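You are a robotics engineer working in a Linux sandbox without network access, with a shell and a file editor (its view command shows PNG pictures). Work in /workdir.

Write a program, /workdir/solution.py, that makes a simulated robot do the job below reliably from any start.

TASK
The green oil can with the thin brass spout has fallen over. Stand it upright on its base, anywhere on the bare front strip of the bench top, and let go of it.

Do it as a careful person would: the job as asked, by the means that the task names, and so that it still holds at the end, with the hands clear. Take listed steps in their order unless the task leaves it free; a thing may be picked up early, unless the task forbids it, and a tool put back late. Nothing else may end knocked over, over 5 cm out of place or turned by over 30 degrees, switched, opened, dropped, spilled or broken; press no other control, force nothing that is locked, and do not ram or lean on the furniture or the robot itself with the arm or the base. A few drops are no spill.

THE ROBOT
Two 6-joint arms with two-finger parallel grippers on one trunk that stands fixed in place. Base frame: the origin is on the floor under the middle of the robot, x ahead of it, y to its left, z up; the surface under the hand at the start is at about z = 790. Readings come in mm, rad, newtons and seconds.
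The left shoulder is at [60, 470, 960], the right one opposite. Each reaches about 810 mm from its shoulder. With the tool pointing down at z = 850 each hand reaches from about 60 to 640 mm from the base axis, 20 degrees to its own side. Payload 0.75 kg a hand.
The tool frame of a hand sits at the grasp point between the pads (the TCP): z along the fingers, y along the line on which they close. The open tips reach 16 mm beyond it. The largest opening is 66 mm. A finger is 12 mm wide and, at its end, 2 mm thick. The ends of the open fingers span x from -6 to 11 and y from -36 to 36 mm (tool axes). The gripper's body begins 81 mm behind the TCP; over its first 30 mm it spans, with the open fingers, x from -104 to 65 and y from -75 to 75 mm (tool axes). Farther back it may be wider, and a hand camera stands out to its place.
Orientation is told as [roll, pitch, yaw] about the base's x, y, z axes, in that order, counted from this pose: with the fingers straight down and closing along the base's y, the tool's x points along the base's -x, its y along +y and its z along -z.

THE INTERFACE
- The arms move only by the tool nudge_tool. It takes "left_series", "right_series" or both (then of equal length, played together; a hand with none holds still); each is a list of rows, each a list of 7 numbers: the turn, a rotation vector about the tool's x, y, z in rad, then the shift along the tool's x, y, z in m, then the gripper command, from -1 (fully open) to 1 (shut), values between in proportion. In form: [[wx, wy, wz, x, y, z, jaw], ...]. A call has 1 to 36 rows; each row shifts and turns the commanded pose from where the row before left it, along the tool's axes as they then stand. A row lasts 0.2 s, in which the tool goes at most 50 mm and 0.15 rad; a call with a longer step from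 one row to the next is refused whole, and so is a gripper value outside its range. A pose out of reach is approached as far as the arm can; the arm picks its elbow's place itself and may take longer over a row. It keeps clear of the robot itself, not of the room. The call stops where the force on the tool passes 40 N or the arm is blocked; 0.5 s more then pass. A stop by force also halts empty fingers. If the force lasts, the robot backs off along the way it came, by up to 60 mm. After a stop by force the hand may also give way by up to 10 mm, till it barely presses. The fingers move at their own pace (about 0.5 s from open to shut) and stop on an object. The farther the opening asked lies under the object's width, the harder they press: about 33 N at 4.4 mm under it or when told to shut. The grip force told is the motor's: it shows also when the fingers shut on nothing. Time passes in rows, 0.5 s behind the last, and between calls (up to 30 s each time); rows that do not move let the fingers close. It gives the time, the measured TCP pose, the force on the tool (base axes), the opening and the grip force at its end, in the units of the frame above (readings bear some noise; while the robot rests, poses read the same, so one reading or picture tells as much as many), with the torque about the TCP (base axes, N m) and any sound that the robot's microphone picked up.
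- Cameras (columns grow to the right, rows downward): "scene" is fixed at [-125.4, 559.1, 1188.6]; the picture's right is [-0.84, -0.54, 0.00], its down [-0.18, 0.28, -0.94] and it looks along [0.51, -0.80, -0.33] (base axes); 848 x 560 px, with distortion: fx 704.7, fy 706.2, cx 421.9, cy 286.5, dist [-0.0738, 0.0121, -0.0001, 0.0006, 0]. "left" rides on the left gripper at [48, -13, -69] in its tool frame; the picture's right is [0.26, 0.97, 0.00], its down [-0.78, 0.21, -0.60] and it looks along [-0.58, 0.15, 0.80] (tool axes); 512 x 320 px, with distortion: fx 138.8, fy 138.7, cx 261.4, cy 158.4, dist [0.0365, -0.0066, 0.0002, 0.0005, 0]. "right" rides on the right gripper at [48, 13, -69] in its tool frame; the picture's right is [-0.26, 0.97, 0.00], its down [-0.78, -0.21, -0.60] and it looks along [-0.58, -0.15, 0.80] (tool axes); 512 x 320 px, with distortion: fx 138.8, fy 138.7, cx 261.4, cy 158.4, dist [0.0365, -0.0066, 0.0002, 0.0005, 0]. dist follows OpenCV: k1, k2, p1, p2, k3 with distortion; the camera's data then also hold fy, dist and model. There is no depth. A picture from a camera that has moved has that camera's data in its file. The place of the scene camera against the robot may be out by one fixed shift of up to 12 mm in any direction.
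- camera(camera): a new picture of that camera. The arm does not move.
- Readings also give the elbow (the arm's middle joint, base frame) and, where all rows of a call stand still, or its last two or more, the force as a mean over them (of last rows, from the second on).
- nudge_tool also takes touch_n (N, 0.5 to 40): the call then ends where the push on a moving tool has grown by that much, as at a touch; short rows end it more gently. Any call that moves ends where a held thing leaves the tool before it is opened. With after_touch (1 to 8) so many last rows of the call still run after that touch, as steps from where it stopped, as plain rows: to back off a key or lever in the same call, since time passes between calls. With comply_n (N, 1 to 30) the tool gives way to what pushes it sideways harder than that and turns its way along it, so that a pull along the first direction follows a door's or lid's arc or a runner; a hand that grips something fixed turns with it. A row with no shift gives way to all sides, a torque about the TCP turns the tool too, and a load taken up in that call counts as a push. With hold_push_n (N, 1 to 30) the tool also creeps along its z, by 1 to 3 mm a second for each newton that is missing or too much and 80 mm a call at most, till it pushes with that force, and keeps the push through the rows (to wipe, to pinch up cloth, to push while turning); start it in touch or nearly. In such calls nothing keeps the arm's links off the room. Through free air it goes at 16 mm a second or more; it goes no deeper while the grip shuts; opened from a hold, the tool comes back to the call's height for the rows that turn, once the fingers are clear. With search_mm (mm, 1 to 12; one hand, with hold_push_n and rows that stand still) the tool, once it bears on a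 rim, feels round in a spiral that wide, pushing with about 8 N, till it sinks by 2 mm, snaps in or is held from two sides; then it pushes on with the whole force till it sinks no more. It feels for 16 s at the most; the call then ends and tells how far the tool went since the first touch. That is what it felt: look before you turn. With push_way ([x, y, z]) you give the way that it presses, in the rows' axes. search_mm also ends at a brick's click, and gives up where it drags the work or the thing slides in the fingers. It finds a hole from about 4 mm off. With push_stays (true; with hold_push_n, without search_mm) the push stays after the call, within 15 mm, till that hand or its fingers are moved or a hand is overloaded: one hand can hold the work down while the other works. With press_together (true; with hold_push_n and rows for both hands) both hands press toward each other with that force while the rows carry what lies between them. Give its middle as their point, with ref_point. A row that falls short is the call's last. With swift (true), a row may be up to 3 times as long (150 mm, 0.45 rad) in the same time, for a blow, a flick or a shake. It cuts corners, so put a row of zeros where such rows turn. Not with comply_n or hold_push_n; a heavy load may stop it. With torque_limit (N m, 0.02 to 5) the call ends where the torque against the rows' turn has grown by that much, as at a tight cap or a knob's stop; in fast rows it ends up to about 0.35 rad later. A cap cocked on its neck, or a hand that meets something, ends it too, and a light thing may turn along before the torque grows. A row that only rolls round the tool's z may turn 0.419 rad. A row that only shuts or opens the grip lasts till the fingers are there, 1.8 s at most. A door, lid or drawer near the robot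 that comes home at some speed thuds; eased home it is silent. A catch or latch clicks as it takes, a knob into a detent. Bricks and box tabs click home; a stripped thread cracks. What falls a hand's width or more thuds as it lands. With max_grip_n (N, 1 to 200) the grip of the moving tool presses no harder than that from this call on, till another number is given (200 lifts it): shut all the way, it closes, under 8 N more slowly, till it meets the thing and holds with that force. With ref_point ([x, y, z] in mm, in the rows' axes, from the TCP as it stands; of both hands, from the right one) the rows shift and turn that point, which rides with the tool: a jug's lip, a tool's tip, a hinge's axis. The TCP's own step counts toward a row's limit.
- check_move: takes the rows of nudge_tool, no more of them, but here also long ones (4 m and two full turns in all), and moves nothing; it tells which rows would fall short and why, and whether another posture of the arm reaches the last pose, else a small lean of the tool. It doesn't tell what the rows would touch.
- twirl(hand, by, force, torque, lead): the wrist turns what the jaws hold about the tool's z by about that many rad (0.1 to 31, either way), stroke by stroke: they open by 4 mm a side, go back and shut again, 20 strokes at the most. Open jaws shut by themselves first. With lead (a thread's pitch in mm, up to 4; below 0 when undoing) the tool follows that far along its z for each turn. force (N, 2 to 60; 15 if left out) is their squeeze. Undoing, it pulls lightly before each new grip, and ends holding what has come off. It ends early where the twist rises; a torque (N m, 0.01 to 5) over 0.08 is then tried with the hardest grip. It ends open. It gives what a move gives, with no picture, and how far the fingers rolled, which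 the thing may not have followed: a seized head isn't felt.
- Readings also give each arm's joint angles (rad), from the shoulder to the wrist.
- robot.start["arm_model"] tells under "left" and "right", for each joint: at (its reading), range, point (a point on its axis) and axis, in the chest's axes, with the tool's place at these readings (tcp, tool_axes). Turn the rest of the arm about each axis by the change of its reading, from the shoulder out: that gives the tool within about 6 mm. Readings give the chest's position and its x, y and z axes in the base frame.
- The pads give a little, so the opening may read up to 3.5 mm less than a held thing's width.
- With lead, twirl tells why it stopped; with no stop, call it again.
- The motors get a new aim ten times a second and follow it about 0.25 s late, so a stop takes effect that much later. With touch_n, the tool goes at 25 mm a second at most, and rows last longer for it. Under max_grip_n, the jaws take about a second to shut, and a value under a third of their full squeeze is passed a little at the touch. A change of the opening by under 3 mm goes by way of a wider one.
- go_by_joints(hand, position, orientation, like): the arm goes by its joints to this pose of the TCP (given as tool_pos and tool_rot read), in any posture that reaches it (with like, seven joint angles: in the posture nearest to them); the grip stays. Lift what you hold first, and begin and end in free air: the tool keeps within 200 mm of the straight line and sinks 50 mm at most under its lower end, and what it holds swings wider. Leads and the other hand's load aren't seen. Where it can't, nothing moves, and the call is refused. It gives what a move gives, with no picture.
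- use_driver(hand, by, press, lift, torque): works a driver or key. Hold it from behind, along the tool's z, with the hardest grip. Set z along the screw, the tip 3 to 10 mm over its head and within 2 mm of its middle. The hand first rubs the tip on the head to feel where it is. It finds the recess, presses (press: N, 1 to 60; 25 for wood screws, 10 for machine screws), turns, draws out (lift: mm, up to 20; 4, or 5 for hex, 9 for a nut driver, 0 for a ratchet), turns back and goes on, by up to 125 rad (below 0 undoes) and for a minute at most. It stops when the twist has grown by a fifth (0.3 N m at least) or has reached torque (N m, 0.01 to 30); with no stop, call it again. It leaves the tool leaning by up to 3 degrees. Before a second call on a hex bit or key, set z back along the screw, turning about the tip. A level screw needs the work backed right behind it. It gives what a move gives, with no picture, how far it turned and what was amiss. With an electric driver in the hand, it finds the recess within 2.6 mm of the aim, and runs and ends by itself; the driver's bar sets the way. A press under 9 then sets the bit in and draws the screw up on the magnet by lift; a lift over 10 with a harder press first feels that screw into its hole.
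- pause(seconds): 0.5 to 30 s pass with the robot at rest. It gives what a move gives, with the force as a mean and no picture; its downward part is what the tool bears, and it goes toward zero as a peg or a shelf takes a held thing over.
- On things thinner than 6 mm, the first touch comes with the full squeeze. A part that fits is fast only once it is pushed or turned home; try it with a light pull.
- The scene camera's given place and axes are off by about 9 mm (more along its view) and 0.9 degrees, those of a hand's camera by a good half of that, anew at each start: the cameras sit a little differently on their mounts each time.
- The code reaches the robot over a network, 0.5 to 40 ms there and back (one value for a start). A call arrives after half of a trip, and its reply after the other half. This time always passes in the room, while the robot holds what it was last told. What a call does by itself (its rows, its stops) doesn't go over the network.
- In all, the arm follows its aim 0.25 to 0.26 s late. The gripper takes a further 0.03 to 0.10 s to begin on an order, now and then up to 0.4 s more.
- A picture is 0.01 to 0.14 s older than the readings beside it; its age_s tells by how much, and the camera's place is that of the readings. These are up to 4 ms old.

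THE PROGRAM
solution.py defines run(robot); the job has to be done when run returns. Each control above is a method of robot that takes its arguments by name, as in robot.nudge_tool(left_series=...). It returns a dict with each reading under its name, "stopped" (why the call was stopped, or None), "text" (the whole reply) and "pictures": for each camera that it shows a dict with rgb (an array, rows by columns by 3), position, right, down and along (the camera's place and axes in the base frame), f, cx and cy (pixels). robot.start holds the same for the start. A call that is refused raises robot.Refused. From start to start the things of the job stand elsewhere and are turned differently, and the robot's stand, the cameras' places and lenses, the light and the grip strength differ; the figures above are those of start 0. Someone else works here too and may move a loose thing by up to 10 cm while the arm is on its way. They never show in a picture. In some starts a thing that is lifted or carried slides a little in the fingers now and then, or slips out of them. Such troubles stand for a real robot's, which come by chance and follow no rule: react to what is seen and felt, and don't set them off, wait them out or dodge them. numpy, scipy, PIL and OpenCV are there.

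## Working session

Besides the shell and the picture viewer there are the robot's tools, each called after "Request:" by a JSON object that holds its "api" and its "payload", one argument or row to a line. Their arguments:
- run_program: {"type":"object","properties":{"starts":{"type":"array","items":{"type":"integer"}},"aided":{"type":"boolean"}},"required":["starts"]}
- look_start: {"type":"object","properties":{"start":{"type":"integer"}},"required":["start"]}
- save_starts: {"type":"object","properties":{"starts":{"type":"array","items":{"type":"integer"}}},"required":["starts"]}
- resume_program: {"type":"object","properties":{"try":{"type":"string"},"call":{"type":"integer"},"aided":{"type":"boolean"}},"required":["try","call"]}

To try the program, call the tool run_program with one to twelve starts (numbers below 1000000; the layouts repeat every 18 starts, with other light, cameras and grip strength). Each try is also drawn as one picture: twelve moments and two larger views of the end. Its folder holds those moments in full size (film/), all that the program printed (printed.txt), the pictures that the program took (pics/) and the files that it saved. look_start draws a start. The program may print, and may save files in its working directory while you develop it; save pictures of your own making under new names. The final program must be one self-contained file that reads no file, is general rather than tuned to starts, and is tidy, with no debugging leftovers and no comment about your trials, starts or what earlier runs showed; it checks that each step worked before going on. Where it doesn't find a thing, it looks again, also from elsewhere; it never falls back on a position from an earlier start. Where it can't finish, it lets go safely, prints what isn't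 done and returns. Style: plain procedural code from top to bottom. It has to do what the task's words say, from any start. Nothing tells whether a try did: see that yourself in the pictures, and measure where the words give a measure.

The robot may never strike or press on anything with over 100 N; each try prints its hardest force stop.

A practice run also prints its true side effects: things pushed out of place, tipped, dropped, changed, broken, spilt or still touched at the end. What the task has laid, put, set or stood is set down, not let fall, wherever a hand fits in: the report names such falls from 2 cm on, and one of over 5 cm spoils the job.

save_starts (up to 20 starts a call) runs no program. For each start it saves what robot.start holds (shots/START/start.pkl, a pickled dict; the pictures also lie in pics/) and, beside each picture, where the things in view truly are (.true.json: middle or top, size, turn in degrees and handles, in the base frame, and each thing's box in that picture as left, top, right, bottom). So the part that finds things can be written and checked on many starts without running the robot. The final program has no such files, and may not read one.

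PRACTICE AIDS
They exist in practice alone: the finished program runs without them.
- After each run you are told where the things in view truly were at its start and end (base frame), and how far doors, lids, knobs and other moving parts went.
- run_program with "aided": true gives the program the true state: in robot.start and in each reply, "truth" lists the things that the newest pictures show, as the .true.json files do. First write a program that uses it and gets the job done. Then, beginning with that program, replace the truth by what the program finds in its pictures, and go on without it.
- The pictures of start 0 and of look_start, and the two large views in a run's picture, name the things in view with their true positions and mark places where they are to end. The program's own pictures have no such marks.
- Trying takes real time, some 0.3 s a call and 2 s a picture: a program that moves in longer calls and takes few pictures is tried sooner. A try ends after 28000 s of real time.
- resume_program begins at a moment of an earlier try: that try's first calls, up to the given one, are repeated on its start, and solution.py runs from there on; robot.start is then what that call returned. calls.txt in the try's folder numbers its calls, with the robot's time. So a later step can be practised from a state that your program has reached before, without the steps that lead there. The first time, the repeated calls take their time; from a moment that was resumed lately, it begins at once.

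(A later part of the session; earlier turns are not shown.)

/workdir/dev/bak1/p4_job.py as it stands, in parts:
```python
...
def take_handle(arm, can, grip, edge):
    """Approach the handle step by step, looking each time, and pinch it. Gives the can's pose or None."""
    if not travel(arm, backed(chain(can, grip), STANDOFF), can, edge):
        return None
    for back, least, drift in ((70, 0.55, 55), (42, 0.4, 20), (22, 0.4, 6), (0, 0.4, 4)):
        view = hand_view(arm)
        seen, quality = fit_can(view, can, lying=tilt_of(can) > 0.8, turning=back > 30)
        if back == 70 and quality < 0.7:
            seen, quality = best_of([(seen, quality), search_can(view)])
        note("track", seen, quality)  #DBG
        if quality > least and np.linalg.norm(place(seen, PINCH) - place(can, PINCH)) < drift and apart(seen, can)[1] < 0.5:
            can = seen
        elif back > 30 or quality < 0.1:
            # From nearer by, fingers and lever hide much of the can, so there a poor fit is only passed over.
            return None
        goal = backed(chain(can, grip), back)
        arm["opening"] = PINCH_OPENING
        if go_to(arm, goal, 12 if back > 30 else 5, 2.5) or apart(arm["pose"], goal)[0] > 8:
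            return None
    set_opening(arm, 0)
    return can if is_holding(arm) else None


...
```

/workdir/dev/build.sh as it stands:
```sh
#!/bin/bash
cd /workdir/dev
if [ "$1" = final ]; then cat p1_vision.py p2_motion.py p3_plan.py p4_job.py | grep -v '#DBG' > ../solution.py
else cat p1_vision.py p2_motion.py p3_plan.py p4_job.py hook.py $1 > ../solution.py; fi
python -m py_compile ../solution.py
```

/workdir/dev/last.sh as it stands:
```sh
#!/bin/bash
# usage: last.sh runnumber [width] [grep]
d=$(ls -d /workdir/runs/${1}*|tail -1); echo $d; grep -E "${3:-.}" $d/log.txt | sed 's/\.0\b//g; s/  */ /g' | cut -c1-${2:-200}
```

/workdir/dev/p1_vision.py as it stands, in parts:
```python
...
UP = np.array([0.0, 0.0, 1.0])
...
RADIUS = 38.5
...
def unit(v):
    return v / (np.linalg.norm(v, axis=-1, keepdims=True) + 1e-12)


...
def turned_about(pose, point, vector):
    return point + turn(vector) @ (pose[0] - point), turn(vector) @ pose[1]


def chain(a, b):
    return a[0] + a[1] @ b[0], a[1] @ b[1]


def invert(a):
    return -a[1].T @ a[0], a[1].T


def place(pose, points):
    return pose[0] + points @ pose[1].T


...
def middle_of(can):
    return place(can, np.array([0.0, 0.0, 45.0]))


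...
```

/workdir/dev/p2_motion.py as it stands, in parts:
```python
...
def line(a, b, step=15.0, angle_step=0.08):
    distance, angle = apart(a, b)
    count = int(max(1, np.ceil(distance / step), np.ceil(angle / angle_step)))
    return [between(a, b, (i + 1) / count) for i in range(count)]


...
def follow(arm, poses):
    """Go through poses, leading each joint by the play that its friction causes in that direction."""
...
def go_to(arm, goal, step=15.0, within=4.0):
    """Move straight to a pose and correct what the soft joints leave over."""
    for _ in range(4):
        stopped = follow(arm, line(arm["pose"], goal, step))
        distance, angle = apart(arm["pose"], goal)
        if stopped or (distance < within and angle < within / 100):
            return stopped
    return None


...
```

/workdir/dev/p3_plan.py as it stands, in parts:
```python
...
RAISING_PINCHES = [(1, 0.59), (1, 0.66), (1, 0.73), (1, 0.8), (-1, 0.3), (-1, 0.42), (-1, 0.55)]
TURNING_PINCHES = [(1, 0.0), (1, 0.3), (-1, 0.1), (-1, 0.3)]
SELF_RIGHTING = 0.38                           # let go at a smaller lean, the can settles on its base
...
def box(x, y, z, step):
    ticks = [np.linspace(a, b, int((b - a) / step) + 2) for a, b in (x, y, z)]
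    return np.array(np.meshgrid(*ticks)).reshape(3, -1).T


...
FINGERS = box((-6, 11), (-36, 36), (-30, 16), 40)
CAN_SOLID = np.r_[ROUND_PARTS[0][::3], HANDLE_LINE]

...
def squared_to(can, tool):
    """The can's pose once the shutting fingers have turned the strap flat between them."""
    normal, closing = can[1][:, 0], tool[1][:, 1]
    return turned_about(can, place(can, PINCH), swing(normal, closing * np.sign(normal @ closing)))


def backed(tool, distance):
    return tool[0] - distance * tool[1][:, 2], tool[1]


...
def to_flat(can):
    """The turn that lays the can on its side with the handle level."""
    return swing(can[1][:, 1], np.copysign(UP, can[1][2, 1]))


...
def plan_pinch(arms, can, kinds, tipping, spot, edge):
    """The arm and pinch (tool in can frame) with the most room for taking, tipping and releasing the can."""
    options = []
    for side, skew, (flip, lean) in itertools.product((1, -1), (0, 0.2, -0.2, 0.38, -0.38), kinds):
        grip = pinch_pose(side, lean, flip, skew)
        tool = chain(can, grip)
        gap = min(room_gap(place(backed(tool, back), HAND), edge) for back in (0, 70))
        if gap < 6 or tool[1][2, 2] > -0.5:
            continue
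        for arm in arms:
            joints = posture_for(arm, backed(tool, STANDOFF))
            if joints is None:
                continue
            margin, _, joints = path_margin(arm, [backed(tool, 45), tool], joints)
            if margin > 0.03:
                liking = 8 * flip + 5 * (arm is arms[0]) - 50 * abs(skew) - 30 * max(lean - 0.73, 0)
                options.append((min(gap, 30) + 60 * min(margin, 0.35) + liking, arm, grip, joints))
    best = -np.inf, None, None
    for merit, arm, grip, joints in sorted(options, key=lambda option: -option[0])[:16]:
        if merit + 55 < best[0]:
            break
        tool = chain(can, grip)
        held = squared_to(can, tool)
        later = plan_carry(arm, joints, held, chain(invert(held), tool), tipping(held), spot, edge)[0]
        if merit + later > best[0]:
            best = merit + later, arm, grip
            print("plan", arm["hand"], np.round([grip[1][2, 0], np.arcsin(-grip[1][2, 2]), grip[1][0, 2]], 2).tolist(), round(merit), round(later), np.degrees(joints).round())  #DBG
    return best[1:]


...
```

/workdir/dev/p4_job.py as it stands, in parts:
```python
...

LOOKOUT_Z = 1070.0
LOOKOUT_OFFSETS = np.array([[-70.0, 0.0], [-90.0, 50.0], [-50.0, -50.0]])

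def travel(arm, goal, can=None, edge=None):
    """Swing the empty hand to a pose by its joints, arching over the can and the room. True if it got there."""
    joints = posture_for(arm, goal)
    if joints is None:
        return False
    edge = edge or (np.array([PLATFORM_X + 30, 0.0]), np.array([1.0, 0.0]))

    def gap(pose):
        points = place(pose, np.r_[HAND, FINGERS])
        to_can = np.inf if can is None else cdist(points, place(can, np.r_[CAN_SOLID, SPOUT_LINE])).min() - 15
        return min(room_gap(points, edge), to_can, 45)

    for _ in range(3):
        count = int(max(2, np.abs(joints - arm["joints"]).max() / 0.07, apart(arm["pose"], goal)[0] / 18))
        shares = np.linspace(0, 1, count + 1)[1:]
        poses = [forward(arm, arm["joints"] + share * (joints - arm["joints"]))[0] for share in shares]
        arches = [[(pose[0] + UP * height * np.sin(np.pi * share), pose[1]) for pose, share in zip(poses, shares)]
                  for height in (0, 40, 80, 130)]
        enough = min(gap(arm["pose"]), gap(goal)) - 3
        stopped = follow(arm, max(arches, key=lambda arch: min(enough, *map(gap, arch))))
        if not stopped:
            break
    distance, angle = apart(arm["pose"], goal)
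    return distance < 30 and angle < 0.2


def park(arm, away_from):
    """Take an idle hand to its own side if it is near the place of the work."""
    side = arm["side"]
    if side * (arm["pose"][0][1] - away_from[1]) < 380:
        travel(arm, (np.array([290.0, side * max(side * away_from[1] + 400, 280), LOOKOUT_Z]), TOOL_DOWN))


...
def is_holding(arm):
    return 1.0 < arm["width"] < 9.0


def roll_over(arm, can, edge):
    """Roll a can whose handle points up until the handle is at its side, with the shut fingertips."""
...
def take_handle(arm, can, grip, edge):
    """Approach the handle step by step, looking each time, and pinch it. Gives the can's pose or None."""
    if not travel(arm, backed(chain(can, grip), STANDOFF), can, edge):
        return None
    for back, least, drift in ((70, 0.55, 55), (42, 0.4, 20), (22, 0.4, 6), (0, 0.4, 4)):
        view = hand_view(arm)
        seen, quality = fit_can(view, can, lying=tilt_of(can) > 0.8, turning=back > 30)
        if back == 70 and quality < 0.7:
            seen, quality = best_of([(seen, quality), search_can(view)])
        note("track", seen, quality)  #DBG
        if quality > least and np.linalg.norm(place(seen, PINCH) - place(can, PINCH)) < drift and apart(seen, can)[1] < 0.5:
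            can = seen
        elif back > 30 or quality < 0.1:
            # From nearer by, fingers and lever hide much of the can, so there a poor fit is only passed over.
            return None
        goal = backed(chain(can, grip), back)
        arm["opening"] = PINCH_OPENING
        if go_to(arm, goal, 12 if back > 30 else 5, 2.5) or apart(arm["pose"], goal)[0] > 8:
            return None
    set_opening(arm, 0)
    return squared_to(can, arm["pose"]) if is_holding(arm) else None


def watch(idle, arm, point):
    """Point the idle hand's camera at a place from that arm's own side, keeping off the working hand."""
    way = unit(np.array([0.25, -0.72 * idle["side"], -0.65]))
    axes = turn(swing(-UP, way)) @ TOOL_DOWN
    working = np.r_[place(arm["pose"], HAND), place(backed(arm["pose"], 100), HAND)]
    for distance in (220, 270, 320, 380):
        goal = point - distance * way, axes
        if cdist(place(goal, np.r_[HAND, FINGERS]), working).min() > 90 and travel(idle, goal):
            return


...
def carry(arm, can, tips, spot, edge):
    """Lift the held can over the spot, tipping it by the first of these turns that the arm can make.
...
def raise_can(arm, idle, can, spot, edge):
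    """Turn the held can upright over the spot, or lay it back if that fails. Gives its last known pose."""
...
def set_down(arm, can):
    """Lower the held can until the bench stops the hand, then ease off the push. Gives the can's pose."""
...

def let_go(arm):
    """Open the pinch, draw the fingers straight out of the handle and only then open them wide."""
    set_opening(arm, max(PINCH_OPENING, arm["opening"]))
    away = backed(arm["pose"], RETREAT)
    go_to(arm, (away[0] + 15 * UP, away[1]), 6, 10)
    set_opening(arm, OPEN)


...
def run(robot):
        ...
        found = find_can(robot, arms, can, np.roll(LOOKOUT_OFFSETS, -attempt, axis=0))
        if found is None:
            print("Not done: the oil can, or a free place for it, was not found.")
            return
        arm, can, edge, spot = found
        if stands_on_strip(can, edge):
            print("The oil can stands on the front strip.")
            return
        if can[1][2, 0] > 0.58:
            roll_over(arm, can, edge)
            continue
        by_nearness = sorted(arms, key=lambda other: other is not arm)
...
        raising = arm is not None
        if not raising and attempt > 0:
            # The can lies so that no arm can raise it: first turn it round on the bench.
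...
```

Request:
{"api": "run_program", "payload": {
  "starts": [5,6,8,9,11,12,14,15],
  "aided": true
}}

```text
start 5: the program ran to its end; ended at 67 s after 41 calls; force stops 1, the hardest at 40 N; side effects: none; picture: runs/017_start5/film.png
truly, at the start (base frame, mm): oil can middle [342.0, 90.0, 832.0], turned -82.0 degrees; assembly bench front strip top [410.0, -180.0, 790.0], turned -90.0 degrees; marker pen middle [410.0, -358.0, 799.0], turned -90.0 degrees; cap feed button middle [590.0, -245.0, 840.0], slid to -0.0 (shut 0.0, open 4.0); spring feed button middle [590.0, -297.0, 840.0], slid to -0.0 (shut 0.0, open 4.0); test button middle [590.0, -349.0, 840.0], slid to -0.0 (shut 0.0, open 4.0); belt switch middle [653.0, -245.0, 849.0], turned to 0.0 degrees (shut -50.0, open 50.0); fallen cylinder cap middle [717.0, 188.0, 795.0], turned -70.0 degrees; reset button middle [590.0, -401.0, 840.0], slid to -0.0 (shut 0.0, open 4.0); air valve middle [653.0, -309.0, 849.0], turned to 90.0 degrees (shut 0.0, open 90.0)
truly, at the end (base frame, mm): oil can middle [435.0, 85.0, 883.0], turned -156.0 degrees; assembly bench front strip top [410.0, -180.0, 790.0], turned -90.0 degrees; belt switch middle [653.0, -245.0, 849.0], turned to 0.0 degrees (shut -50.0, open 50.0); marker pen middle [410.0, -358.0, 799.0], turned -90.0 degrees; air valve middle [653.0, -309.0, 849.0], turned to 90.0 degrees (shut 0.0, open 90.0); fallen cylinder cap middle [717.0, 188.0, 795.0], turned -70.0 degrees
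truly, parts that move: cap feed button slides from 0 (shut) to 4 (open) mm: -0 at the start, -0 to -0 on the way, -0 at the end; spring feed button slides from 0 (shut) to 4 (open) mm: -0 at the start, -0 to -0 on the way, -0 at the end; test button slides from 0 (shut) to 4 (open) mm: -0 at the start, -0 to -0 on the way, -0 at the end; belt switch turns from -50 (shut) to 50 (open) degrees: 0 at the start, 0 to 0 on the way, 0 at the end; reset button slides from 0 (shut) to 4 (open) mm: -0 at the start, -0 to -0 on the way, -0 at the end; air valve turns from 0 (shut) to 90 (open) degrees: 90 at the start, 90 to 90 on the way, 90 at the end; main switch turns from 0 (shut) to 90 (open) degrees: 90 at the start, 90 to 90 on the way, 90 at the end; emergency stop slides from 0 (shut) to 8 (open) mm: 0 at the start, 0 to 0 on the way, 0 at the end
The oil can stands on the front strip.

start 6: the program ran to its end; ended at 52 s after 36 calls; force stops 0; side effects: none; picture: runs/017_start6/film.png
truly, at the start (base frame, mm): oil can middle [292.0, 140.0, 832.0], turned -82.0 degrees; assembly bench front strip top [360.0, -130.0, 790.0], turned -90.0 degrees; marker pen middle [360.0, -269.0, 799.0], turned -90.0 degrees; cap feed button middle [540.0, -195.0, 840.0], slid to -0.0 (shut 0.0, open 4.0); spring feed button middle [540.0, -247.0, 840.0], slid to -0.0 (shut 0.0, open 4.0); test button middle [540.0, -299.0, 840.0], slid to -0.0 (shut 0.0, open 4.0); belt switch middle [603.0, -195.0, 849.0], turned to 0.0 degrees (shut -50.0, open 50.0); reset button middle [540.0, -351.0, 840.0], slid to -0.0 (shut 0.0, open 4.0); air valve middle [603.0, -259.0, 849.0], turned to 90.0 degrees (shut 0.0, open 90.0); main switch middle [603.0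, -323.0, 849.0], turned to 90.0 degrees (shut 0.0, open 90.0); fallen cylinder cap middle [667.0, 238.0, 795.0], turned -70.0 degrees; emergency stop middle [598.0, -403.0, 862.0], slid to 0.0 (shut 0.0, open 8.0)
truly, at the end (base frame, mm): oil can middle [342.0, 118.0, 883.0], turned 8.0 degrees; assembly bench front strip top [360.0, -130.0, 790.0], turned -90.0 degrees; fallen cylinder cap middle [667.0, 238.0, 795.0], turned -70.0 degrees; marker pen middle [360.0, -269.0, 799.0], turned -90.0 degrees; belt switch middle [603.0, -195.0, 849.0], turned to 0.0 degrees (shut -50.0, open 50.0); wide-bore cylinder body middle [773.0, 305.0, 829.0], turned -75.0 degrees; spring shuttle middle [805.0, 86.0, 810.0], slid to 0.0 (shut 0.0, open 69.0)
truly, parts that move: cap feed button slides from 0 (shut) to 4 (open) mm: -0 at the start, -0 to -0 on the way, -0 at the end; spring feed button slides from 0 (shut) to 4 (open) mm: -0 at the start, -0 to -0 on the way, -0 at the end; test button slides from 0 (shut) to 4 (open) mm: -0 at the start, -0 to -0 on the way, -0 at the end; belt switch turns from -50 (shut) to 50 (open) degrees: 0 at the start, 0 to 0 on the way, 0 at the end; reset button slides from 0 (shut) to 4 (open) mm: -0 at the start, -0 to -0 on the way, -0 at the end; air valve turns from 0 (shut) to 90 (open) degrees: 90 at the start, 90 to 90 on the way, 90 at the end; main switch turns from 0 (shut) to 90 (open) degrees: 90 at the start, 90 to 90 on the way, 90 at the end; emergency stop slides from 0 (shut) to 8 (open) mm: 0 at the start, 0 to 0 on the way, 0 at the end
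The oil can stands on the front strip.

start 8: the program ran to its end; ended at 246 s after 150 calls; force stops 5, the hardest at 42 N; side effects: none; picture: runs/017_start8/film.png
truly, at the start (base frame, mm): oil can middle [292.0, 190.0, 832.0], turned -82.0 degrees; assembly bench front strip top [360.0, -80.0, 790.0], turned -90.0 degrees; marker pen middle [360.0, -241.0, 799.0], turned -90.0 degrees; cap feed button middle [540.0, -145.0, 840.0], slid to -0.0 (shut 0.0, open 4.0); spring feed button middle [540.0, -197.0, 840.0], slid to -0.0 (shut 0.0, open 4.0); test button middle [540.0, -249.0, 840.0], slid to -0.0 (shut 0.0, open 4.0); belt switch middle [603.0, -145.0, 849.0], turned to 0.0 degrees (shut -50.0, open 50.0); air valve middle [603.0, -209.0, 849.0], turned to 90.0 degrees (shut 0.0, open 90.0); reset button middle [540.0, -301.0, 840.0], slid to -0.0 (shut 0.0, open 4.0); main switch middle [603.0, -273.0, 849.0], turned to 90.0 degrees (shut 0.0, open 90.0); emergency stop middle [598.0, -353.0, 862.0], slid to 0.0 (shut 0.0, open 8.0); fallen cylinder cap middle [666.0, 288.0, 795.0], turned -70.0 degrees; tester guard lid middle [724.0, -270.0, 849.0], turned to -0.0 degrees (shut 0.0, open 100.0)
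truly, at the end (base frame, mm): oil can middle [295.0, 130.0, 840.0], turned -55.0 degrees; assembly bench front strip top [360.0, -80.0, 790.0], turned -90.0 degrees; marker pen middle [360.0, -241.0, 799.0], turned -90.0 degrees; spring feed button middle [540.0, -197.0, 840.0], slid to -0.0 (shut 0.0, open 4.0); belt switch middle [603.0, -145.0, 849.0], turned to 0.0 degrees (shut -50.0, open 50.0); reset button middle [540.0, -301.0, 840.0], slid to -0.0 (shut 0.0, open 4.0); test button middle [540.0, -249.0, 840.0], slid to -0.0 (shut 0.0, open 4.0); air valve middle [603.0, -209.0, 849.0], turned to 90.0 degrees (shut 0.0, open 90.0); emergency stop middle [598.0, -353.0, 862.0], slid to 0.0 (shut 0.0, open 8.0); main switch middle [603.0, -273.0, 849.0], turned to 90.0 degrees (shut 0.0, open 90.0); wide-bore cylinder body middle [547.0, -452.0, 806.0], turned -90.0 degrees; narrow-bore cylinder body middle [546.0, -514.0, 806.0], turned -43.0 degrees
truly, parts that move: cap feed button slides from 0 (shut) to 4 (open) mm: -0 at the start, -0 to -0 on the way, -0 at the end; spring feed button slides from 0 (shut) to 4 (open) mm: -0 at the start, -0 to -0 on the way, -0 at the end; test button slides from 0 (shut) to 4 (open) mm: -0 at the start, -0 to -0 on the way, -0 at the end; belt switch turns from -50 (shut) to 50 (open) degrees: 0 at the start, 0 to 0 on the way, 0 at the end; air valve turns from 0 (shut) to 90 (open) degrees: 90 at the start, 90 to 90 on the way, 90 at the end; reset button slides from 0 (shut) to 4 (open) mm: -0 at the start, -0 to -0 on the way, -0 at the end; main switch turns from 0 (shut) to 90 (open) degrees: 90 at the start, 90 to 90 on the way, 90 at the end; emergency stop slides from 0 (shut) to 8 (open) mm: 0 at the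 start, 0 to 0 on the way, 0 at the end
Not done: the oil can was not seen standing on the front strip.

start 9: the program ran to its end; ended at 50 s after 35 calls; force stops 0; side effects: none; picture: runs/017_start9/film.png
truly, at the start (base frame, mm): oil can middle [292.0, 140.0, 832.0], turned -82.0 degrees; assembly bench front strip top [360.0, -130.0, 790.0], turned -90.0 degrees; marker pen middle [360.0, -83.0, 799.0], turned -90.0 degrees; cap feed button middle [540.0, -195.0, 840.0], slid to -0.0 (shut 0.0, open 4.0); spring feed button middle [540.0, -247.0, 840.0], slid to -0.0 (shut 0.0, open 4.0); test button middle [540.0, -299.0, 840.0], slid to -0.0 (shut 0.0, open 4.0); belt switch middle [603.0, -195.0, 849.0], turned to 0.0 degrees (shut -50.0, open 50.0); air valve middle [603.0, -259.0, 849.0], turned to 90.0 degrees (shut 0.0, open 90.0); main switch middle [603.0, -323.0, 849.0], turned to 90.0 degrees (shut 0.0, open 90.0); tester guard lid middle [724.0, -320.0, 849.0], turned to -0.0 degrees (shut 0.0, open 100.0); fallen cylinder cap middle [667.0, 238.0, 795.0], turned -70.0 degrees; wide-bore cylinder body middle [603.0, -501.0, 806.0], turned 51.0 degrees
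truly, at the end (base frame, mm): oil can middle [344.0, 109.0, 883.0], turned 12.0 degrees; assembly bench front strip top [360.0, -130.0, 790.0], turned -90.0 degrees; marker pen middle [360.0, -83.0, 799.0], turned -90.0 degrees; fallen cylinder cap middle [667.0, 238.0, 795.0], turned -70.0 degrees; cap feed button middle [540.0, -195.0, 840.0], slid to -0.0 (shut 0.0, open 4.0); spring feed button middle [540.0, -247.0, 840.0], slid to -0.0 (shut 0.0, open 4.0); belt switch middle [603.0, -195.0, 849.0], turned to 0.0 degrees (shut -50.0, open 50.0); wide-bore cylinder body middle [773.0, 305.0, 829.0], turned -75.0 degrees; test button middle [540.0, -299.0, 840.0], slid to -0.0 (shut 0.0, open 4.0); air valve middle [603.0, -259.0, 849.0], turned to 90.0 degrees (shut 0.0, open 90.0); spring shuttle middle [805.0, 86.0, 810.0], slid to 0.0 (shut 0.0, open 69.0); main switch middle [603.0, -323.0, 849.0], turned to 90.0 degrees (shut 0.0, open 90.0)
truly, parts that move: cap feed button slides from 0 (shut) to 4 (open) mm: -0 at the start, -0 to -0 on the way, -0 at the end; spring feed button slides from 0 (shut) to 4 (open) mm: -0 at the start, -0 to -0 on the way, -0 at the end; test button slides from 0 (shut) to 4 (open) mm: -0 at the start, -0 to -0 on the way, -0 at the end; belt switch turns from -50 (shut) to 50 (open) degrees: 0 at the start, 0 to 0 on the way, 0 at the end; air valve turns from 0 (shut) to 90 (open) degrees: 90 at the start, 90 to 90 on the way, 90 at the end; main switch turns from 0 (shut) to 90 (open) degrees: 90 at the start, 90 to 90 on the way, 90 at the end; tester guard lid turns from 0 (shut) to 100 (open) degrees: -0 at the start, -0 to -0 on the way, -0 at the end; spring shuttle slides from 0 (shut) to 69 (open) mm: 0 at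 the start, 0 to 0 on the way, 0 at the end
The oil can stands on the front strip.

start 11: the program ran to its end; ended at 58 s after 40 calls; force stops 0; side effects: none; picture: runs/017_start11/film.png
truly, at the start (base frame, mm): oil can middle [292.0, 190.0, 832.0], turned -82.0 degrees; assembly bench front strip top [360.0, -80.0, 790.0], turned -90.0 degrees; marker pen middle [300.0, -82.0, 799.0], turned -90.0 degrees; cap feed button middle [540.0, -145.0, 840.0], slid to -0.0 (shut 0.0, open 4.0); spring feed button middle [540.0, -197.0, 840.0], slid to -0.0 (shut 0.0, open 4.0); belt switch middle [603.0, -145.0, 849.0], turned to 0.0 degrees (shut -50.0, open 50.0); test button middle [540.0, -249.0, 840.0], slid to -0.0 (shut 0.0, open 4.0); air valve middle [603.0, -209.0, 849.0], turned to 90.0 degrees (shut 0.0, open 90.0); main switch middle [603.0, -273.0, 849.0], turned to 90.0 degrees (shut 0.0, open 90.0); fallen cylinder cap middle [666.0, 288.0, 795.0], turned -70.0 degrees
truly, at the end (base frame, mm): oil can middle [302.0, 170.0, 883.0], turned 13.0 degrees; assembly bench front strip top [360.0, -80.0, 790.0], turned -90.0 degrees; marker pen middle [300.0, -82.0, 799.0], turned -90.0 degrees; fallen cylinder cap middle [666.0, 288.0, 795.0], turned -70.0 degrees; spring feed button middle [540.0, -197.0, 840.0], slid to -0.0 (shut 0.0, open 4.0); wide-bore cylinder body middle [772.0, 355.0, 829.0], turned -75.0 degrees
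truly, parts that move: cap feed button slides from 0 (shut) to 4 (open) mm: -0 at the start, -0 to -0 on the way, -0 at the end; spring feed button slides from 0 (shut) to 4 (open) mm: -0 at the start, -0 to -0 on the way, -0 at the end; belt switch turns from -50 (shut) to 50 (open) degrees: 0 at the start, 0 to 0 on the way, 0 at the end; test button slides from 0 (shut) to 4 (open) mm: -0 at the start, -0 to -0 on the way, -0 at the end; air valve turns from 0 (shut) to 90 (open) degrees: 90 at the start, 90 to 90 on the way, 90 at the end; main switch turns from 0 (shut) to 90 (open) degrees: 90 at the start, 90 to 90 on the way, 90 at the end; spring shuttle slides from 0 (shut) to 69 (open) mm: 0 at the start, 0 to 0 on the way, 0 at the end
The oil can stands on the front strip.

start 12: the program ran to its end; ended at 54 s after 33 calls; force stops 0; side effects: none; picture: runs/017_start12/film.png
truly, at the start (base frame, mm): oil can middle [342.0, 140.0, 832.0], turned -82.0 degrees; assembly bench front strip top [410.0, -130.0, 790.0], turned -90.0 degrees; marker pen middle [410.0, -82.0, 799.0], turned -90.0 degrees; cap feed button middle [590.0, -195.0, 840.0], slid to -0.0 (shut 0.0, open 4.0); spring feed button middle [590.0, -247.0, 840.0], slid to -0.0 (shut 0.0, open 4.0); test button middle [590.0, -299.0, 840.0], slid to -0.0 (shut 0.0, open 4.0); belt switch middle [653.0, -195.0, 849.0], turned to 0.0 degrees (shut -50.0, open 50.0); reset button middle [590.0, -351.0, 840.0], slid to -0.0 (shut 0.0, open 4.0); air valve middle [653.0, -259.0, 849.0], turned to 90.0 degrees (shut 0.0, open 90.0); main switch middle [653.0, -323.0, 849.0], turned to 90.0 degrees (shut 0.0, open 90.0); emergency stop middle [648.0, -403.0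, 862.0], slid to 0.0 (shut 0.0, open 8.0)
truly, at the end (base frame, mm): oil can middle [374.0, 116.0, 883.0], turned 5.0 degrees; assembly bench front strip top [410.0, -130.0, 790.0], turned -90.0 degrees; marker pen middle [410.0, -82.0, 799.0], turned -90.0 degrees; fallen cylinder cap middle [717.0, 238.0, 795.0], turned -70.0 degrees; cap feed button middle [590.0, -195.0, 840.0], slid to -0.0 (shut 0.0, open 4.0); spring feed button middle [590.0, -247.0, 840.0], slid to -0.0 (shut 0.0, open 4.0); belt switch middle [653.0, -195.0, 849.0], turned to 0.0 degrees (shut -50.0, open 50.0); wide-bore cylinder body middle [823.0, 305.0, 829.0], turned -75.0 degrees; test button middle [590.0, -299.0, 840.0], slid to -0.0 (shut 0.0, open 4.0); air valve middle [653.0, -259.0, 849.0], turned to 90.0 degrees (shut 0.0, open 90.0); coil spring middle [855.0, 127.0, 819.0], turned -90.0 degrees; spring shuttle middle [855.0, 86.0, 810.0], slid to 0.0 (shut 0.0, open 69.0); reset button middle [590.0, -351.0, 840.0], slid to -0.0 (shut 0.0, open 4.0); coil spring middle [855.0, 59.0, 827.0], turned -90.0 degrees
truly, parts that move: cap feed button slides from 0 (shut) to 4 (open) mm: -0 at the start, -0 to -0 on the way, -0 at the end; spring feed button slides from 0 (shut) to 4 (open) mm: -0 at the start, -0 to -0 on the way, -0 at the end; test button slides from 0 (shut) to 4 (open) mm: -0 at the start, -0 to -0 on the way, -0 at the end; belt switch turns from -50 (shut) to 50 (open) degrees: 0 at the start, 0 to 0 on the way, 0 at the end; reset button slides from 0 (shut) to 4 (open) mm: -0 at the start, -0 to -0 on the way, -0 at the end; air valve turns from 0 (shut) to 90 (open) degrees: 90 at the start, 90 to 90 on the way, 90 at the end; main switch turns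 from 0 (shut) to 90 (open) degrees: 90 at the start, 90 to 90 on the way, 90 at the end; emergency stop slides from 0 (shut) to 8 (open) mm: 0 at the start, 0 to 0 on the way, 0 at the end
The oil can stands on the front strip.

start 14: the program ran to its end; ended at 54 s after 38 calls; force stops 0; side effects: none; picture: runs/017_start14/film.png
truly, at the start (base frame, mm): oil can middle [292.0, 140.0, 832.0], turned -82.0 degrees; assembly bench front strip top [360.0, -130.0, 790.0], turned -90.0 degrees; marker pen middle [360.0, -274.0, 799.0], turned -90.0 degrees; cap feed button middle [540.0, -195.0, 840.0], slid to -0.0 (shut 0.0, open 4.0); spring feed button middle [540.0, -247.0, 840.0], slid to -0.0 (shut 0.0, open 4.0); test button middle [540.0, -299.0, 840.0], slid to -0.0 (shut 0.0, open 4.0); belt switch middle [603.0, -195.0, 849.0], turned to 0.0 degrees (shut -50.0, open 50.0); reset button middle [540.0, -351.0, 840.0], slid to -0.0 (shut 0.0, open 4.0); air valve middle [603.0, -259.0, 849.0], turned to 90.0 degrees (shut 0.0, open 90.0); main switch middle [603.0, -323.0, 849.0], turned to 90.0 degrees (shut 0.0, open 90.0); emergency stop middle [598.0, -403.0, 862.0], slid to 0.0 (shut 0.0, open 8.0); wide-bore cylinder body middle [547.0, -502.0, 806.0], turned -90.0 degrees; tester guard lid middle [724.0, -320.0, 849.0], turned to -0.0 degrees (shut 0.0, open 100.0); fallen cylinder cap middle [666.0, 238.0, 795.0], turned -70.0 degrees
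truly, at the end (base frame, mm): oil can middle [323.0, 122.0, 883.0], turned 5.0 degrees; assembly bench front strip top [360.0, -130.0, 790.0], turned -90.0 degrees; fallen cylinder cap middle [666.0, 238.0, 795.0], turned -70.0 degrees; marker pen middle [360.0, -274.0, 799.0], turned -90.0 degrees; cap feed button middle [540.0, -195.0, 840.0], slid to -0.0 (shut 0.0, open 4.0); belt switch middle [603.0, -195.0, 849.0], turned to 0.0 degrees (shut -50.0, open 50.0); wide-bore cylinder body middle [772.0, 305.0, 829.0], turned -75.0 degrees; coil spring middle [805.0, 127.0, 819.0], turned -90.0 degrees; spring shuttle middle [805.0, 86.0, 810.0], slid to 0.0 (shut 0.0, open 69.0)
truly, parts that move: cap feed button slides from 0 (shut) to 4 (open) mm: -0 at the start, -0 to -0 on the way, -0 at the end; spring feed button slides from 0 (shut) to 4 (open) mm: -0 at the start, -0 to -0 on the way, -0 at the end; test button slides from 0 (shut) to 4 (open) mm: -0 at the start, -0 to -0 on the way, -0 at the end; belt switch turns from -50 (shut) to 50 (open) degrees: 0 at the start, 0 to 0 on the way, 0 at the end; reset button slides from 0 (shut) to 4 (open) mm: -0 at the start, -0 to -0 on the way, -0 at the end; air valve turns from 0 (shut) to 90 (open) degrees: 90 at the start, 90 to 90 on the way, 90 at the end; main switch turns from 0 (shut) to 90 (open) degrees: 90 at the start, 90 to 90 on the way, 90 at the end; emergency stop slides from 0 (shut) to 8 (open) mm: 0 at the start, 0 to 0 on the way, 0 at the end
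The oil can stands on the front strip.

start 15: the program ran to its end; ended at 59 s after 37 calls; force stops 0; side effects: none; picture: runs/017_start15/film.png
truly, at the start (base frame, mm): oil can middle [292.0, 140.0, 832.0], turned -82.0 degrees; assembly bench front strip top [360.0, -130.0, 790.0], turned -90.0 degrees; marker pen middle [262.0, -132.0, 799.0], turned -90.0 degrees; cap feed button middle [540.0, -195.0, 840.0], slid to -0.0 (shut 0.0, open 4.0); spring feed button middle [540.0, -247.0, 840.0], slid to -0.0 (shut 0.0, open 4.0); test button middle [540.0, -299.0, 840.0], slid to -0.0 (shut 0.0, open 4.0); belt switch middle [603.0, -195.0, 849.0], turned to 0.0 degrees (shut -50.0, open 50.0); fallen cylinder cap middle [666.0, 238.0, 795.0], turned -70.0 degrees; reset button middle [540.0, -351.0, 840.0], slid to -0.0 (shut 0.0, open 4.0); air valve middle [603.0, -259.0, 849.0], turned to 90.0 degrees (shut 0.0, open 90.0); main switch middle [603.0, -323.0, 849.0], turned to 90.0 degrees (shut 0.0, open 90.0); emergency stop middle [598.0, -403.0, 862.0], slid to 0.0 (shut 0.0, open 8.0); wide-bore cylinder body middle [772.0, 305.0, 829.0], turned -75.0 degrees
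truly, at the end (base frame, mm): oil can middle [338.0, 113.0, 883.0], turned 6.0 degrees; assembly bench front strip top [360.0, -130.0, 790.0], turned -90.0 degrees; marker pen middle [262.0, -132.0, 799.0], turned -90.0 degrees; fallen cylinder cap middle [666.0, 238.0, 795.0], turned -70.0 degrees; cap feed button middle [540.0, -195.0, 840.0], slid to -0.0 (shut 0.0, open 4.0); spring feed button middle [540.0, -247.0, 840.0], slid to -0.0 (shut 0.0, open 4.0); belt switch middle [603.0, -195.0, 849.0], turned to 0.0 degrees (shut -50.0, open 50.0); wide-bore cylinder body middle [772.0, 305.0, 829.0], turned -75.0 degrees; test button middle [540.0, -299.0, 840.0], slid to -0.0 (shut 0.0, open 4.0); spring shuttle middle [805.0, 86.0, 810.0], slid to 0.0 (shut 0.0, open 69.0)
truly, parts that move: cap feed button slides from 0 (shut) to 4 (open) mm: -0 at the start, -0 to -0 on the way, -0 at the end; spring feed button slides from 0 (shut) to 4 (open) mm: -0 at the start, -0 to -0 on the way, -0 at the end; test button slides from 0 (shut) to 4 (open) mm: -0 at the start, -0 to -0 on the way, -0 at the end; belt switch turns from -50 (shut) to 50 (open) degrees: 0 at the start, 0 to 0 on the way, 0 at the end; reset button slides from 0 (shut) to 4 (open) mm: -0 at the start, -0 to -0 on the way, -0 at the end; air valve turns from 0 (shut) to 90 (open) degrees: 90 at the start, 90 to 90 on the way, 90 at the end; main switch turns from 0 (shut) to 90 (open) degrees: 90 at the start, 90 to 90 on the way, 90 at the end; emergency stop slides from 0 (shut) to 8 (open) mm: 0 at the start, 0 to 0 on the way, 0 at the end
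The oil can stands on the front strip.
```

```bash
cd /workdir/dev; cat > sum.sh <<'E'
#!/bin/bash
for d in /workdir/runs/${1}*; do echo "== $(basename $d)"; grep -E "survey|plan|swivel|fused|^end|^roll|stopped|short|thud|^The|^Not|^No " $d/log.txt | awk '/^plan/{p=$0;next}{if(p){print p;p=""};print}' | sed -E 's/mid=\[[^]]*\] //; s/ +/ /g; s/\.0\b//g; s/err=.*//; s/ p=\[.*q=\[[^]]*\]//' | cut -c1-${2:-110} | tr '\n' '|'; grep -E "^track" $d/log.txt | cut -c9-12 | tr '\n' ' '; echo; done
E
chmod +x sum.sh; ./sum.sh 017
```

```text
== 017_start11
survey q=0.97 tilt=89 |plan left [0.79, 0.66, -0] 55 39 [ 69. 35. 95. -44. 58. 110.]|swivel 105 tip 90|fused q=1.00 tilt=7 |swivel 0 tip 7|fused q=1.00 tilt=2 |end q=0.89 tilt=2 |The oil can stands on the front strip.|0.86 0.63 0.54 0.43 
== 017_start12
survey q=0.99 tilt=89 |plan left [0.79, 0.66, 0.16] 54 41 [ 65. 37. 92. -50. 44. 108.]|swivel 90 tip 90|fused q=1.00 tilt=3 |end q=0.92 tilt=2 |The oil can stands on the front strip.|0.86 0.71 0.54 0.40 
== 017_start14
survey q=0.98 tilt=88 |plan left [0.79, 0.66, -0] 54 40 [ 71. 39. 87. -44. 58. 103.]|swivel 105 tip 91|fused q=1.00 tilt=5 |end q=0.91 tilt=3 |The oil can stands on the front strip.|0.85 0.75 0.52 0.42 
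== 017_start15
survey q=0.98 tilt=91 |plan left [0.75, 0.73, -0] 54 40 [ 72. 40. 89. -52. 59. 107.]|swivel 105 tip 93|fused q=1.00 tilt=2 |end q=0.91 tilt=2 |The oil can stands on the front strip.|0.80 0.61 0.50 0.44 
== 017_start5
survey q=0.98 tilt=89 |plan right [0.79, 0.66, -0] 59 32 [ 66. 42. 83. -47. 43. 96.]|swivel -75 tip 93| t=38.9 n=29 r stopped in row 21 (right hand): the force on the tool passed its limit at 40 N (the readings ar|fused q=1.00 tilt=28 |swivel -15 tip 28|fused q=1.00 tilt=2 |end q=0.82 tilt=4 |The oil can stands on the front strip.|0.84 0.79 0.60 0.52 
== 017_start6
survey q=0.98 tilt=91 |plan left [0.79, 0.66, -0] 59 38 [ 71. 39. 89. -47. 59. 102.]|swivel 105 tip 93|fused q=1.00 tilt=5 |end q=0.89 tilt=7 |The oil can stands on the front strip.|0.84 0.65 0.58 0.47 
== 017_start8
survey q=0.99 tilt=88 |plan left [0.79, 0.66, -0] 57 39 [ 69. 32. 100. -46. 54. 108.]|swivel 105 tip 90| t=29.4 n=33 l stopped in row 18 (left hand): the held thing left the tool; the commanded pose is now the meas|survey q=0.94 tilt=90 |plan left [0.79, 0.66, 0.29] 31 42 [ 65. 51. 69. -37. 78. 115.]| t=59.1 n=4 l stopped in row 4 (left hand): the force on the tool passed its limit at 40 N (the readings are f|survey q=0.96 tilt=90 |plan left [0.79, 0.66, 0.29] 33 40 [ 66. 49. 71. -36. 77. 117.]| t=90.6 n=4 l fell short ([295, 129, 840], -54, 91, 799)|survey q=0.92 tilt=91 |plan left [0.79, 0.66, 0.29] 29 40 [ 66. 50. 70. -37. 77. 117.]| t=118.2 n=4 l stopped in row 4 (left hand): the force on the tool passed its limit at 40 N (the readings are |survey q=0.94 tilt=91 |plan left [0.79, 0.66, 0.29] 30 40 [ 66. 50. 70. -37. 77. 117.]| t=148.2 n=4 l stopped in row 4 (left hand): the force on the tool passed its limit at 40 N (the readings are |survey q=0.94 tilt=90 |plan left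 [0.79, 0.66, 0.29] 32 40 [ 66. 49. 72. -37. 76. 118.]| t=177.8 n=3 l stopped in row 2 (left hand): the force on the tool passed its limit at 40 N (the readings are |survey q=0.94 tilt=90 |plan left [0.79, 0.66, 0.29] 31 40 [ 66. 50. 71. -37. 76. 118.]| t=206.2 n=4 l stopped in row 4 (left hand): the force on the tool passed its limit at 42 N (the readings are |survey q=0.95 tilt=91 |plan left [0.79, 0.66, 0.29] 30 41 [ 66. 50. 70. -37. 77. 117.]| t=239.1 n=4 l fell short ([295, 130, 840], -55, 91, 799)|Not done: the oil can was not seen standing on the front strip.|0.87 0.71 0.59 0.43 0.85 0.68 0.55 0.50 0.87 0.71 0.53 0.50 0.82 0.69 0.54 0.51 0.84 0.67 0.53 0.42 0.86 0.68 0.55 0.43 0.83 0.65 0.54 0.47 0.83 0.70 0.52 0.49 
== 017_start9
survey q=0.98 tilt=92 |plan left [0.79, 0.66, -0] 64 37 [ 70. 39. 89. -49. 59. 103.]|swivel 105 tip 94|fused q=1.00 tilt=2 |end q=0.80 tilt=6 |The oil can stands on the front strip.|0.84 0.69 0.54 0.44 
```

```bash
cd /workdir/dev; ./last.sh 017_start8 330 | sed -n '/^swivel/,$p' | head -26 | grep -v "^plan" | sed 's/(the readings.*later)//' | cut -c1-330; ./last.sh 017_start5 420 "stopped"; cat ../runs/017_start8/printed.txt | head
```

```text
swivel 105 tip 90
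 t=24.1 n=8 l p=[326.2 108.6 840. ] lag=[ 1.3 -6.5 18.1] F=[0.2, 2.6, -13] w=3.5/32.9 q=[ 70. 30. 100. -47. 60. 105.] ([291, 195, 838], -83, 91, 839)
 t=25.3 n=3 l p=[327.3 105.7 849.7] lag=[ 1.2 -5.8 17.6] F=[2.6, -2.5, -12.6] w=3.5/32.9 q=[ 70. 29. 100. -47. 60. 104.] ([293, 193, 846], -83, 91, 849)
 t=29.4 n=33 l p=[385.4 122. 887.5] lag=[0. 0. 0.] F=[-13.4, 13.1, -1.8] w=0/26 q=[44. 31. 78. 7. 75. 97.] stopped in row 18 (left hand): the held thing left the tool; the commanded pose is now the measured one ([295, 129, 840], -54, 91, 799)
 t=30.7 n=3 l p=[385.8 122.1 887.9] lag=[-0.4 -0.1 -0.4] F=[-12.8, 12.9, -0.6] w=20/0.1 q=[44. 31. 78. 7. 75. 97.] ([295, 129, 840], -54, 91, 799)
 t=35.3 n=20 l p=[397.3 123.1 995.8] lag=[ 2.3 1.4 -0.8] F=[-16.7, 14.2, -7.9] w=20/0 q=[43. 30. 60. 6. 95. 98.] ([295, 129, 840], -54, 91, 799)
 t=37 n=3 l p=[398.1 123.5 996. ] lag=[ 1.5 1. -1. ] F=[-12.9, 12.4, -5.5] w=65.9/0 q=[43. 30. 60. 6. 95. 98.] ([295, 129, 840], -54, 91, 799)
 t=40 n=12 l p=[ 251.8 221.5 1071.8] lag=[-2. 2.2 4.4] F=[10, -11.3, 7.2] w=65.9/0 q=[52. -9. 98. -0. 91. 52.] ([295, 129, 840], -54, 91, 799)
survey q=0.94 mid=[353.6 134.4 826.5] tilt=90 err=[ 5.4 -0.7 -0.2] [-0.5 0.6 2. ]
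bench ((array([229.6, 133.7]), array([1. , 0.1])), array([325.5, 72.6]))
 t=47.4 n=16 l p=[321.7 28.7 878.3] lag=[ 0.1 0.1 -0.3] F=[-7.8, 26.4, -0.6] w=65.9/0.1 q=[ 72. 50. 55. -34. 94. 111.] ([295, 129, 840], -54, 91, 799)
track q=0.85 mid=[347.1 135.7 823.9] tilt=89 err=[-1.4 -0.7 -0.1] [-2.9 0.2 1.5]
 t=48.9 n=4 l p=[328.3 46.1 847.3] lag=[ 2.7 0.2 16.4] F=[7.4, -24.5, -4.6] w=20.6/0 q=[ 71. 47. 66. -34. 85. 116.] ([295, 129, 840], -54, 91, 799)
 t=49.9 n=2 l p=[330.2 46.8 855.5] lag=[ 2.2 0.4 16. ] F=[8, -23.8, -3.8] w=20.6/0 q=[ 70. 45. 67. -34. 84. 116.] ([295, 129, 840], -54, 91, 799)
track q=0.68 mid=[346.7 136.6 825. ] tilt=89 err=[-1.8 0.5 0.1] [-2.1 0.4 1.5]
 t=51.4 n=4 l p=[343.5 59.2 832. ] lag=[ 0.8 4.6 -4.5] F=[1, -5.5, 4.8] w=20.6/0.1 q=[ 69. 47. 70. -35. 81. 116.] ([295, 129, 840], -54, 91, 799)
track q=0.55 mid=[347.1 136.3 825.2] tilt=89 err=[-1.5 0.3 0.4] [-2.1 0.4 1.5]
 t=53.1 n=5 l p=[353.4 66.6 817.7] lag=[-0.1 4.5 -4.5] F=[0.8, -4.5, 4.3] w=20.6/0 q=[ 67. 48. 70. -36. 79. 116.] ([295, 129, 840], -54, 91, 799)
track q=0.50 mid=[346.2 137. 825.8] tilt=89 err=[-2.4 0.9 0.9] [-2.1 0.4 1.5]
 t=55.1 n=6 l p=[356.5 70.4 808.9] lag=[ 3.5 11.1 -14.9] F=[-3.4, -13.8, 17.1] w=19.5/0.2 q=[ 67. 47. 73. -37. 76. 117.] ([295, 129, 840], -54, 91, 799)
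 t=56.4 n=4 l p=[356.6 70.4 808.8] lag=[ 7.1 17.1 -23.3] F=[-11.4, -3.9, 23] w=19.2/0.1 q=[ 67. 47. 73. -37. 76. 117.] ([295, 129, 840], -54, 91, 799)
 t=57.8 n=4 l p=[357. 70.3 808.7] lag=[ 10. 23.3 -31.5] F=[-18.9, 3.6, 30.7] w=18.9/0.1 q=[ 67. 47. 73. -37. 76. 117.] ([295, 129, 840], -54, 91, 799)
 t=59.1 n=4 l p=[356.2 70.8 809.4] lag=[0. 0. 0.] F=[-2.8, -2.2, 3.2] w=21.7/0.1 q=[ 67. 47. 73. -36. 76. 117.] stopped in row 4 (left hand): the force on the tool passed its limit at 40 N (the readings are from after the stop); the commanded pose is now the measured one ([295, 129, 840], -54, 91, 799)
 t=60.8 n=3 l p=[356.8 70.3 809.7] lag=[-0.6 0.5 -0.3] F=[-1.8, 2.4, -0.1] w=19.7/0.2 q=[ 67. 47. 73. -37. 76. 117.] ([295, 129, 840], -54, 91, 799)
/workdir/runs/017_start5
 t=38.9 n=29 r p=[342.6 37.6 883. ] lag=[0. 0. 0.] F=[-8.7, -10.1, -2.6] w=3.4/33 q=[54. 51. 46. 21. 81. 92.] stopped in row 21 (right hand): the force on the tool passed its limit at 40 N (the readings are from after the stop); the commanded pose is now the measured one ([404, 110, 899], -137, 26, 878)
Not done: the oil can was not seen standing on the front strip.
```

View /workdir/runs/017_start8/film.png

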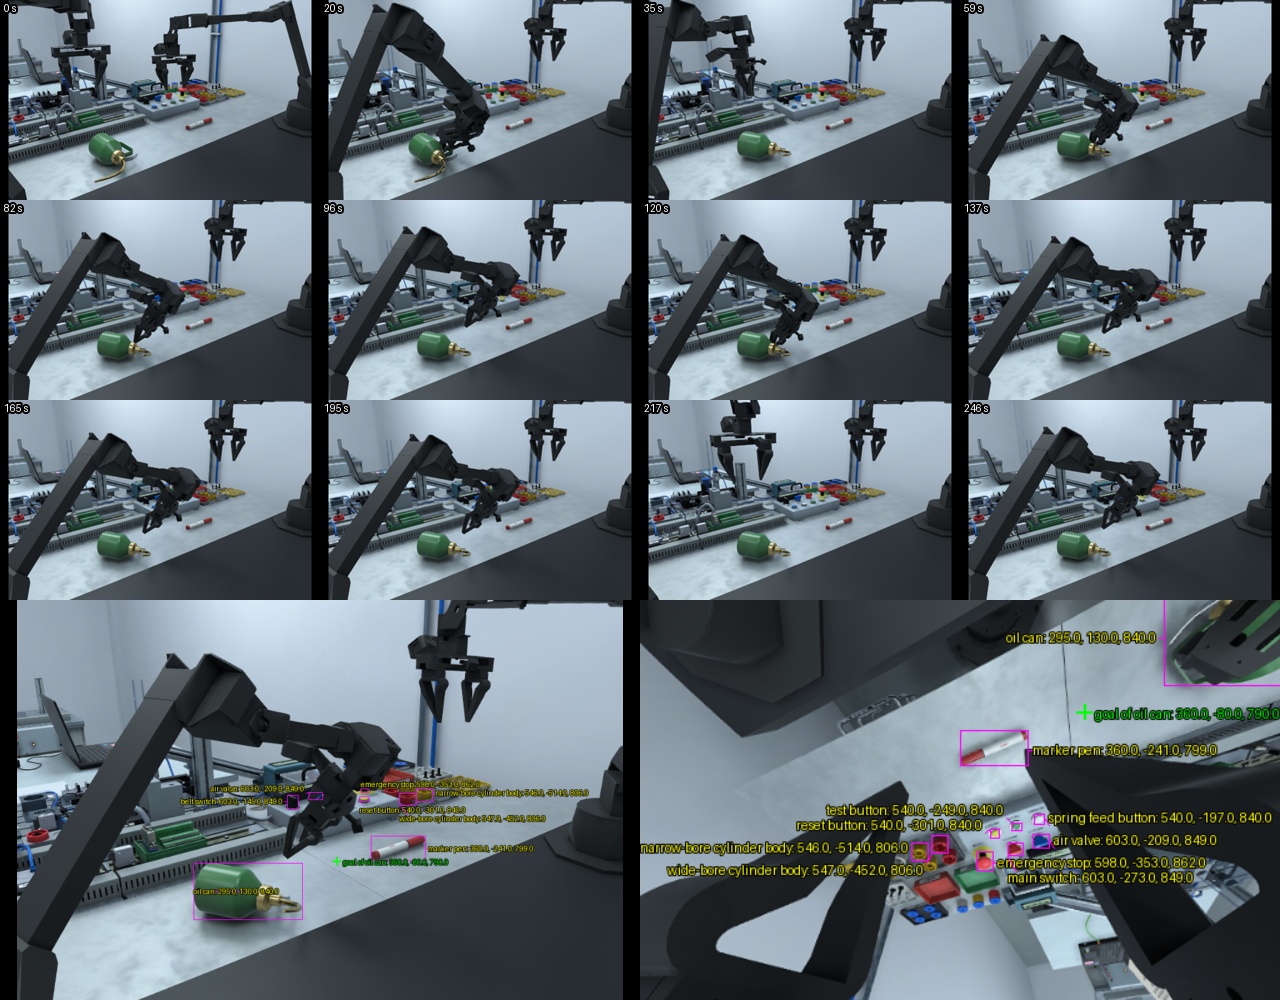

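```bash
cd /workdir/dev; python - <<'E'
s=open('p4_job.py').read()
s=s.replace('''        goal = backed(chain(can, grip), back)
''','''        tool = chain(can, grip)
        too_deep = middle_of(can)[2] - RADIUS + 2 - place(tool, FINGERTIPS)[:, 2].min()
        goal = backed(tool, back + max(too_deep, 0) / -tool[1][2, 2])
''')
s=s.replace("    return squared_to(can, arm[\"pose\"]) if is_holding(arm) else None","    return can if is_holding(arm) else None")
s=s.replace('''def watch(idle''','''def roll_up(arm, can):
    """Lift a pinched handle off the bench until it is a little above level; the can rolls along."""
    grip = chain(invert(squared_to(can, arm["pose"])), arm["pose"])
    roll = to_flat(can) + 0.12 * unit(to_flat(can))
    position, axes = turned_about(can, middle_of(can), roll)
    go_to(arm, chain((position + np.cross(roll, RADIUS * UP), axes), grip), 5)
    return chain(arm["pose"], invert(grip))


def watch(idle''')
old=s[s.index("        if can[1][2, 0] > 0.58:"):s.index("        let_go(arm)\n")]
new='''        handle_rise = can[1][2, 0]
        if handle_rise > 0.58:
            roll_over(arm, can, edge)
            continue

        # A can whose handle lies on the bench, or that no arm can raise as it lies, is first only turned.
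        by_nearness = sorted(arms, key=lambda other: other is not arm)
        arm, grip = None, None
        if handle_rise > LOW_HANDLE:
            arm, grip = plan_pinch(by_nearness, can, RAISING_PINCHES, to_upright, spot, edge)
        raising = arm is not None
        if not raising and attempt > 0:
            arm, grip = plan_pinch(by_nearness, can, TURNING_PINCHES, to_flat, spot, edge)
        if arm is None:
            continue
        idle = arms[1] if arm is arms[0] else arms[0]
        park(idle, middle_of(can))

        pinched = take_handle(arm, can, grip, edge)
        if pinched is not None and pinched[1][2, 0] < LOW_HANDLE:
            can = roll_up(arm, pinched)
        elif pinched is not None:
            # The close look places the can better; the spot and the edge were seen beside it and go along.
            shift = np.clip(middle_of(pinched) - middle_of(can), -20, 20)[:2]
            spot, edge = spot + shift, (edge[0] + shift, edge[1])
            can = squared_to(pinched, arm["pose"])
            if raising:
                can = raise_can(arm, idle, can, spot, edge)
            else:
                can = carry(arm, can, [to_flat(can)], spot, edge) or can
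            if is_holding(arm):
                can = set_down(arm, can)
'''
s=s.replace(old,new)
s=s.replace("LOOKOUT_Z = 1070.0\n","LOW_HANDLE = -0.38                             # sine of the handle's rise below which the bench is in the fingers' way\nLOOKOUT_Z = 1070.0\n")
open('p4_job.py','w').write(s)
s=open('p3_plan.py').read()
s=s.replace("CAN_SOLID =","FINGERTIPS = box((-3, 7), (-12, 12), (16, 17), 40)\nCAN_SOLID =")
s=s.replace("TURNING_PINCHES = [(1, 0.0), (1, 0.3), (-1, 0.1), (-1, 0.3)]","TURNING_PINCHES = [(1, 0.0), (1, 0.3), (1, 0.55), (-1, 0.1), (-1, 0.3)]")
open('p3_plan.py','w').write(s)
s=open('p2_motion.py').read()
s=s.replace('''    for _ in range(4):
        stopped = follow(arm, line(arm["pose"], goal, step))''','''    for _ in range(3):
        stopped = follow(arm, line(arm["pose"], goal, step))''')
open('p2_motion.py','w').write(s)
E
./build.sh
```

```text
(no output)
```

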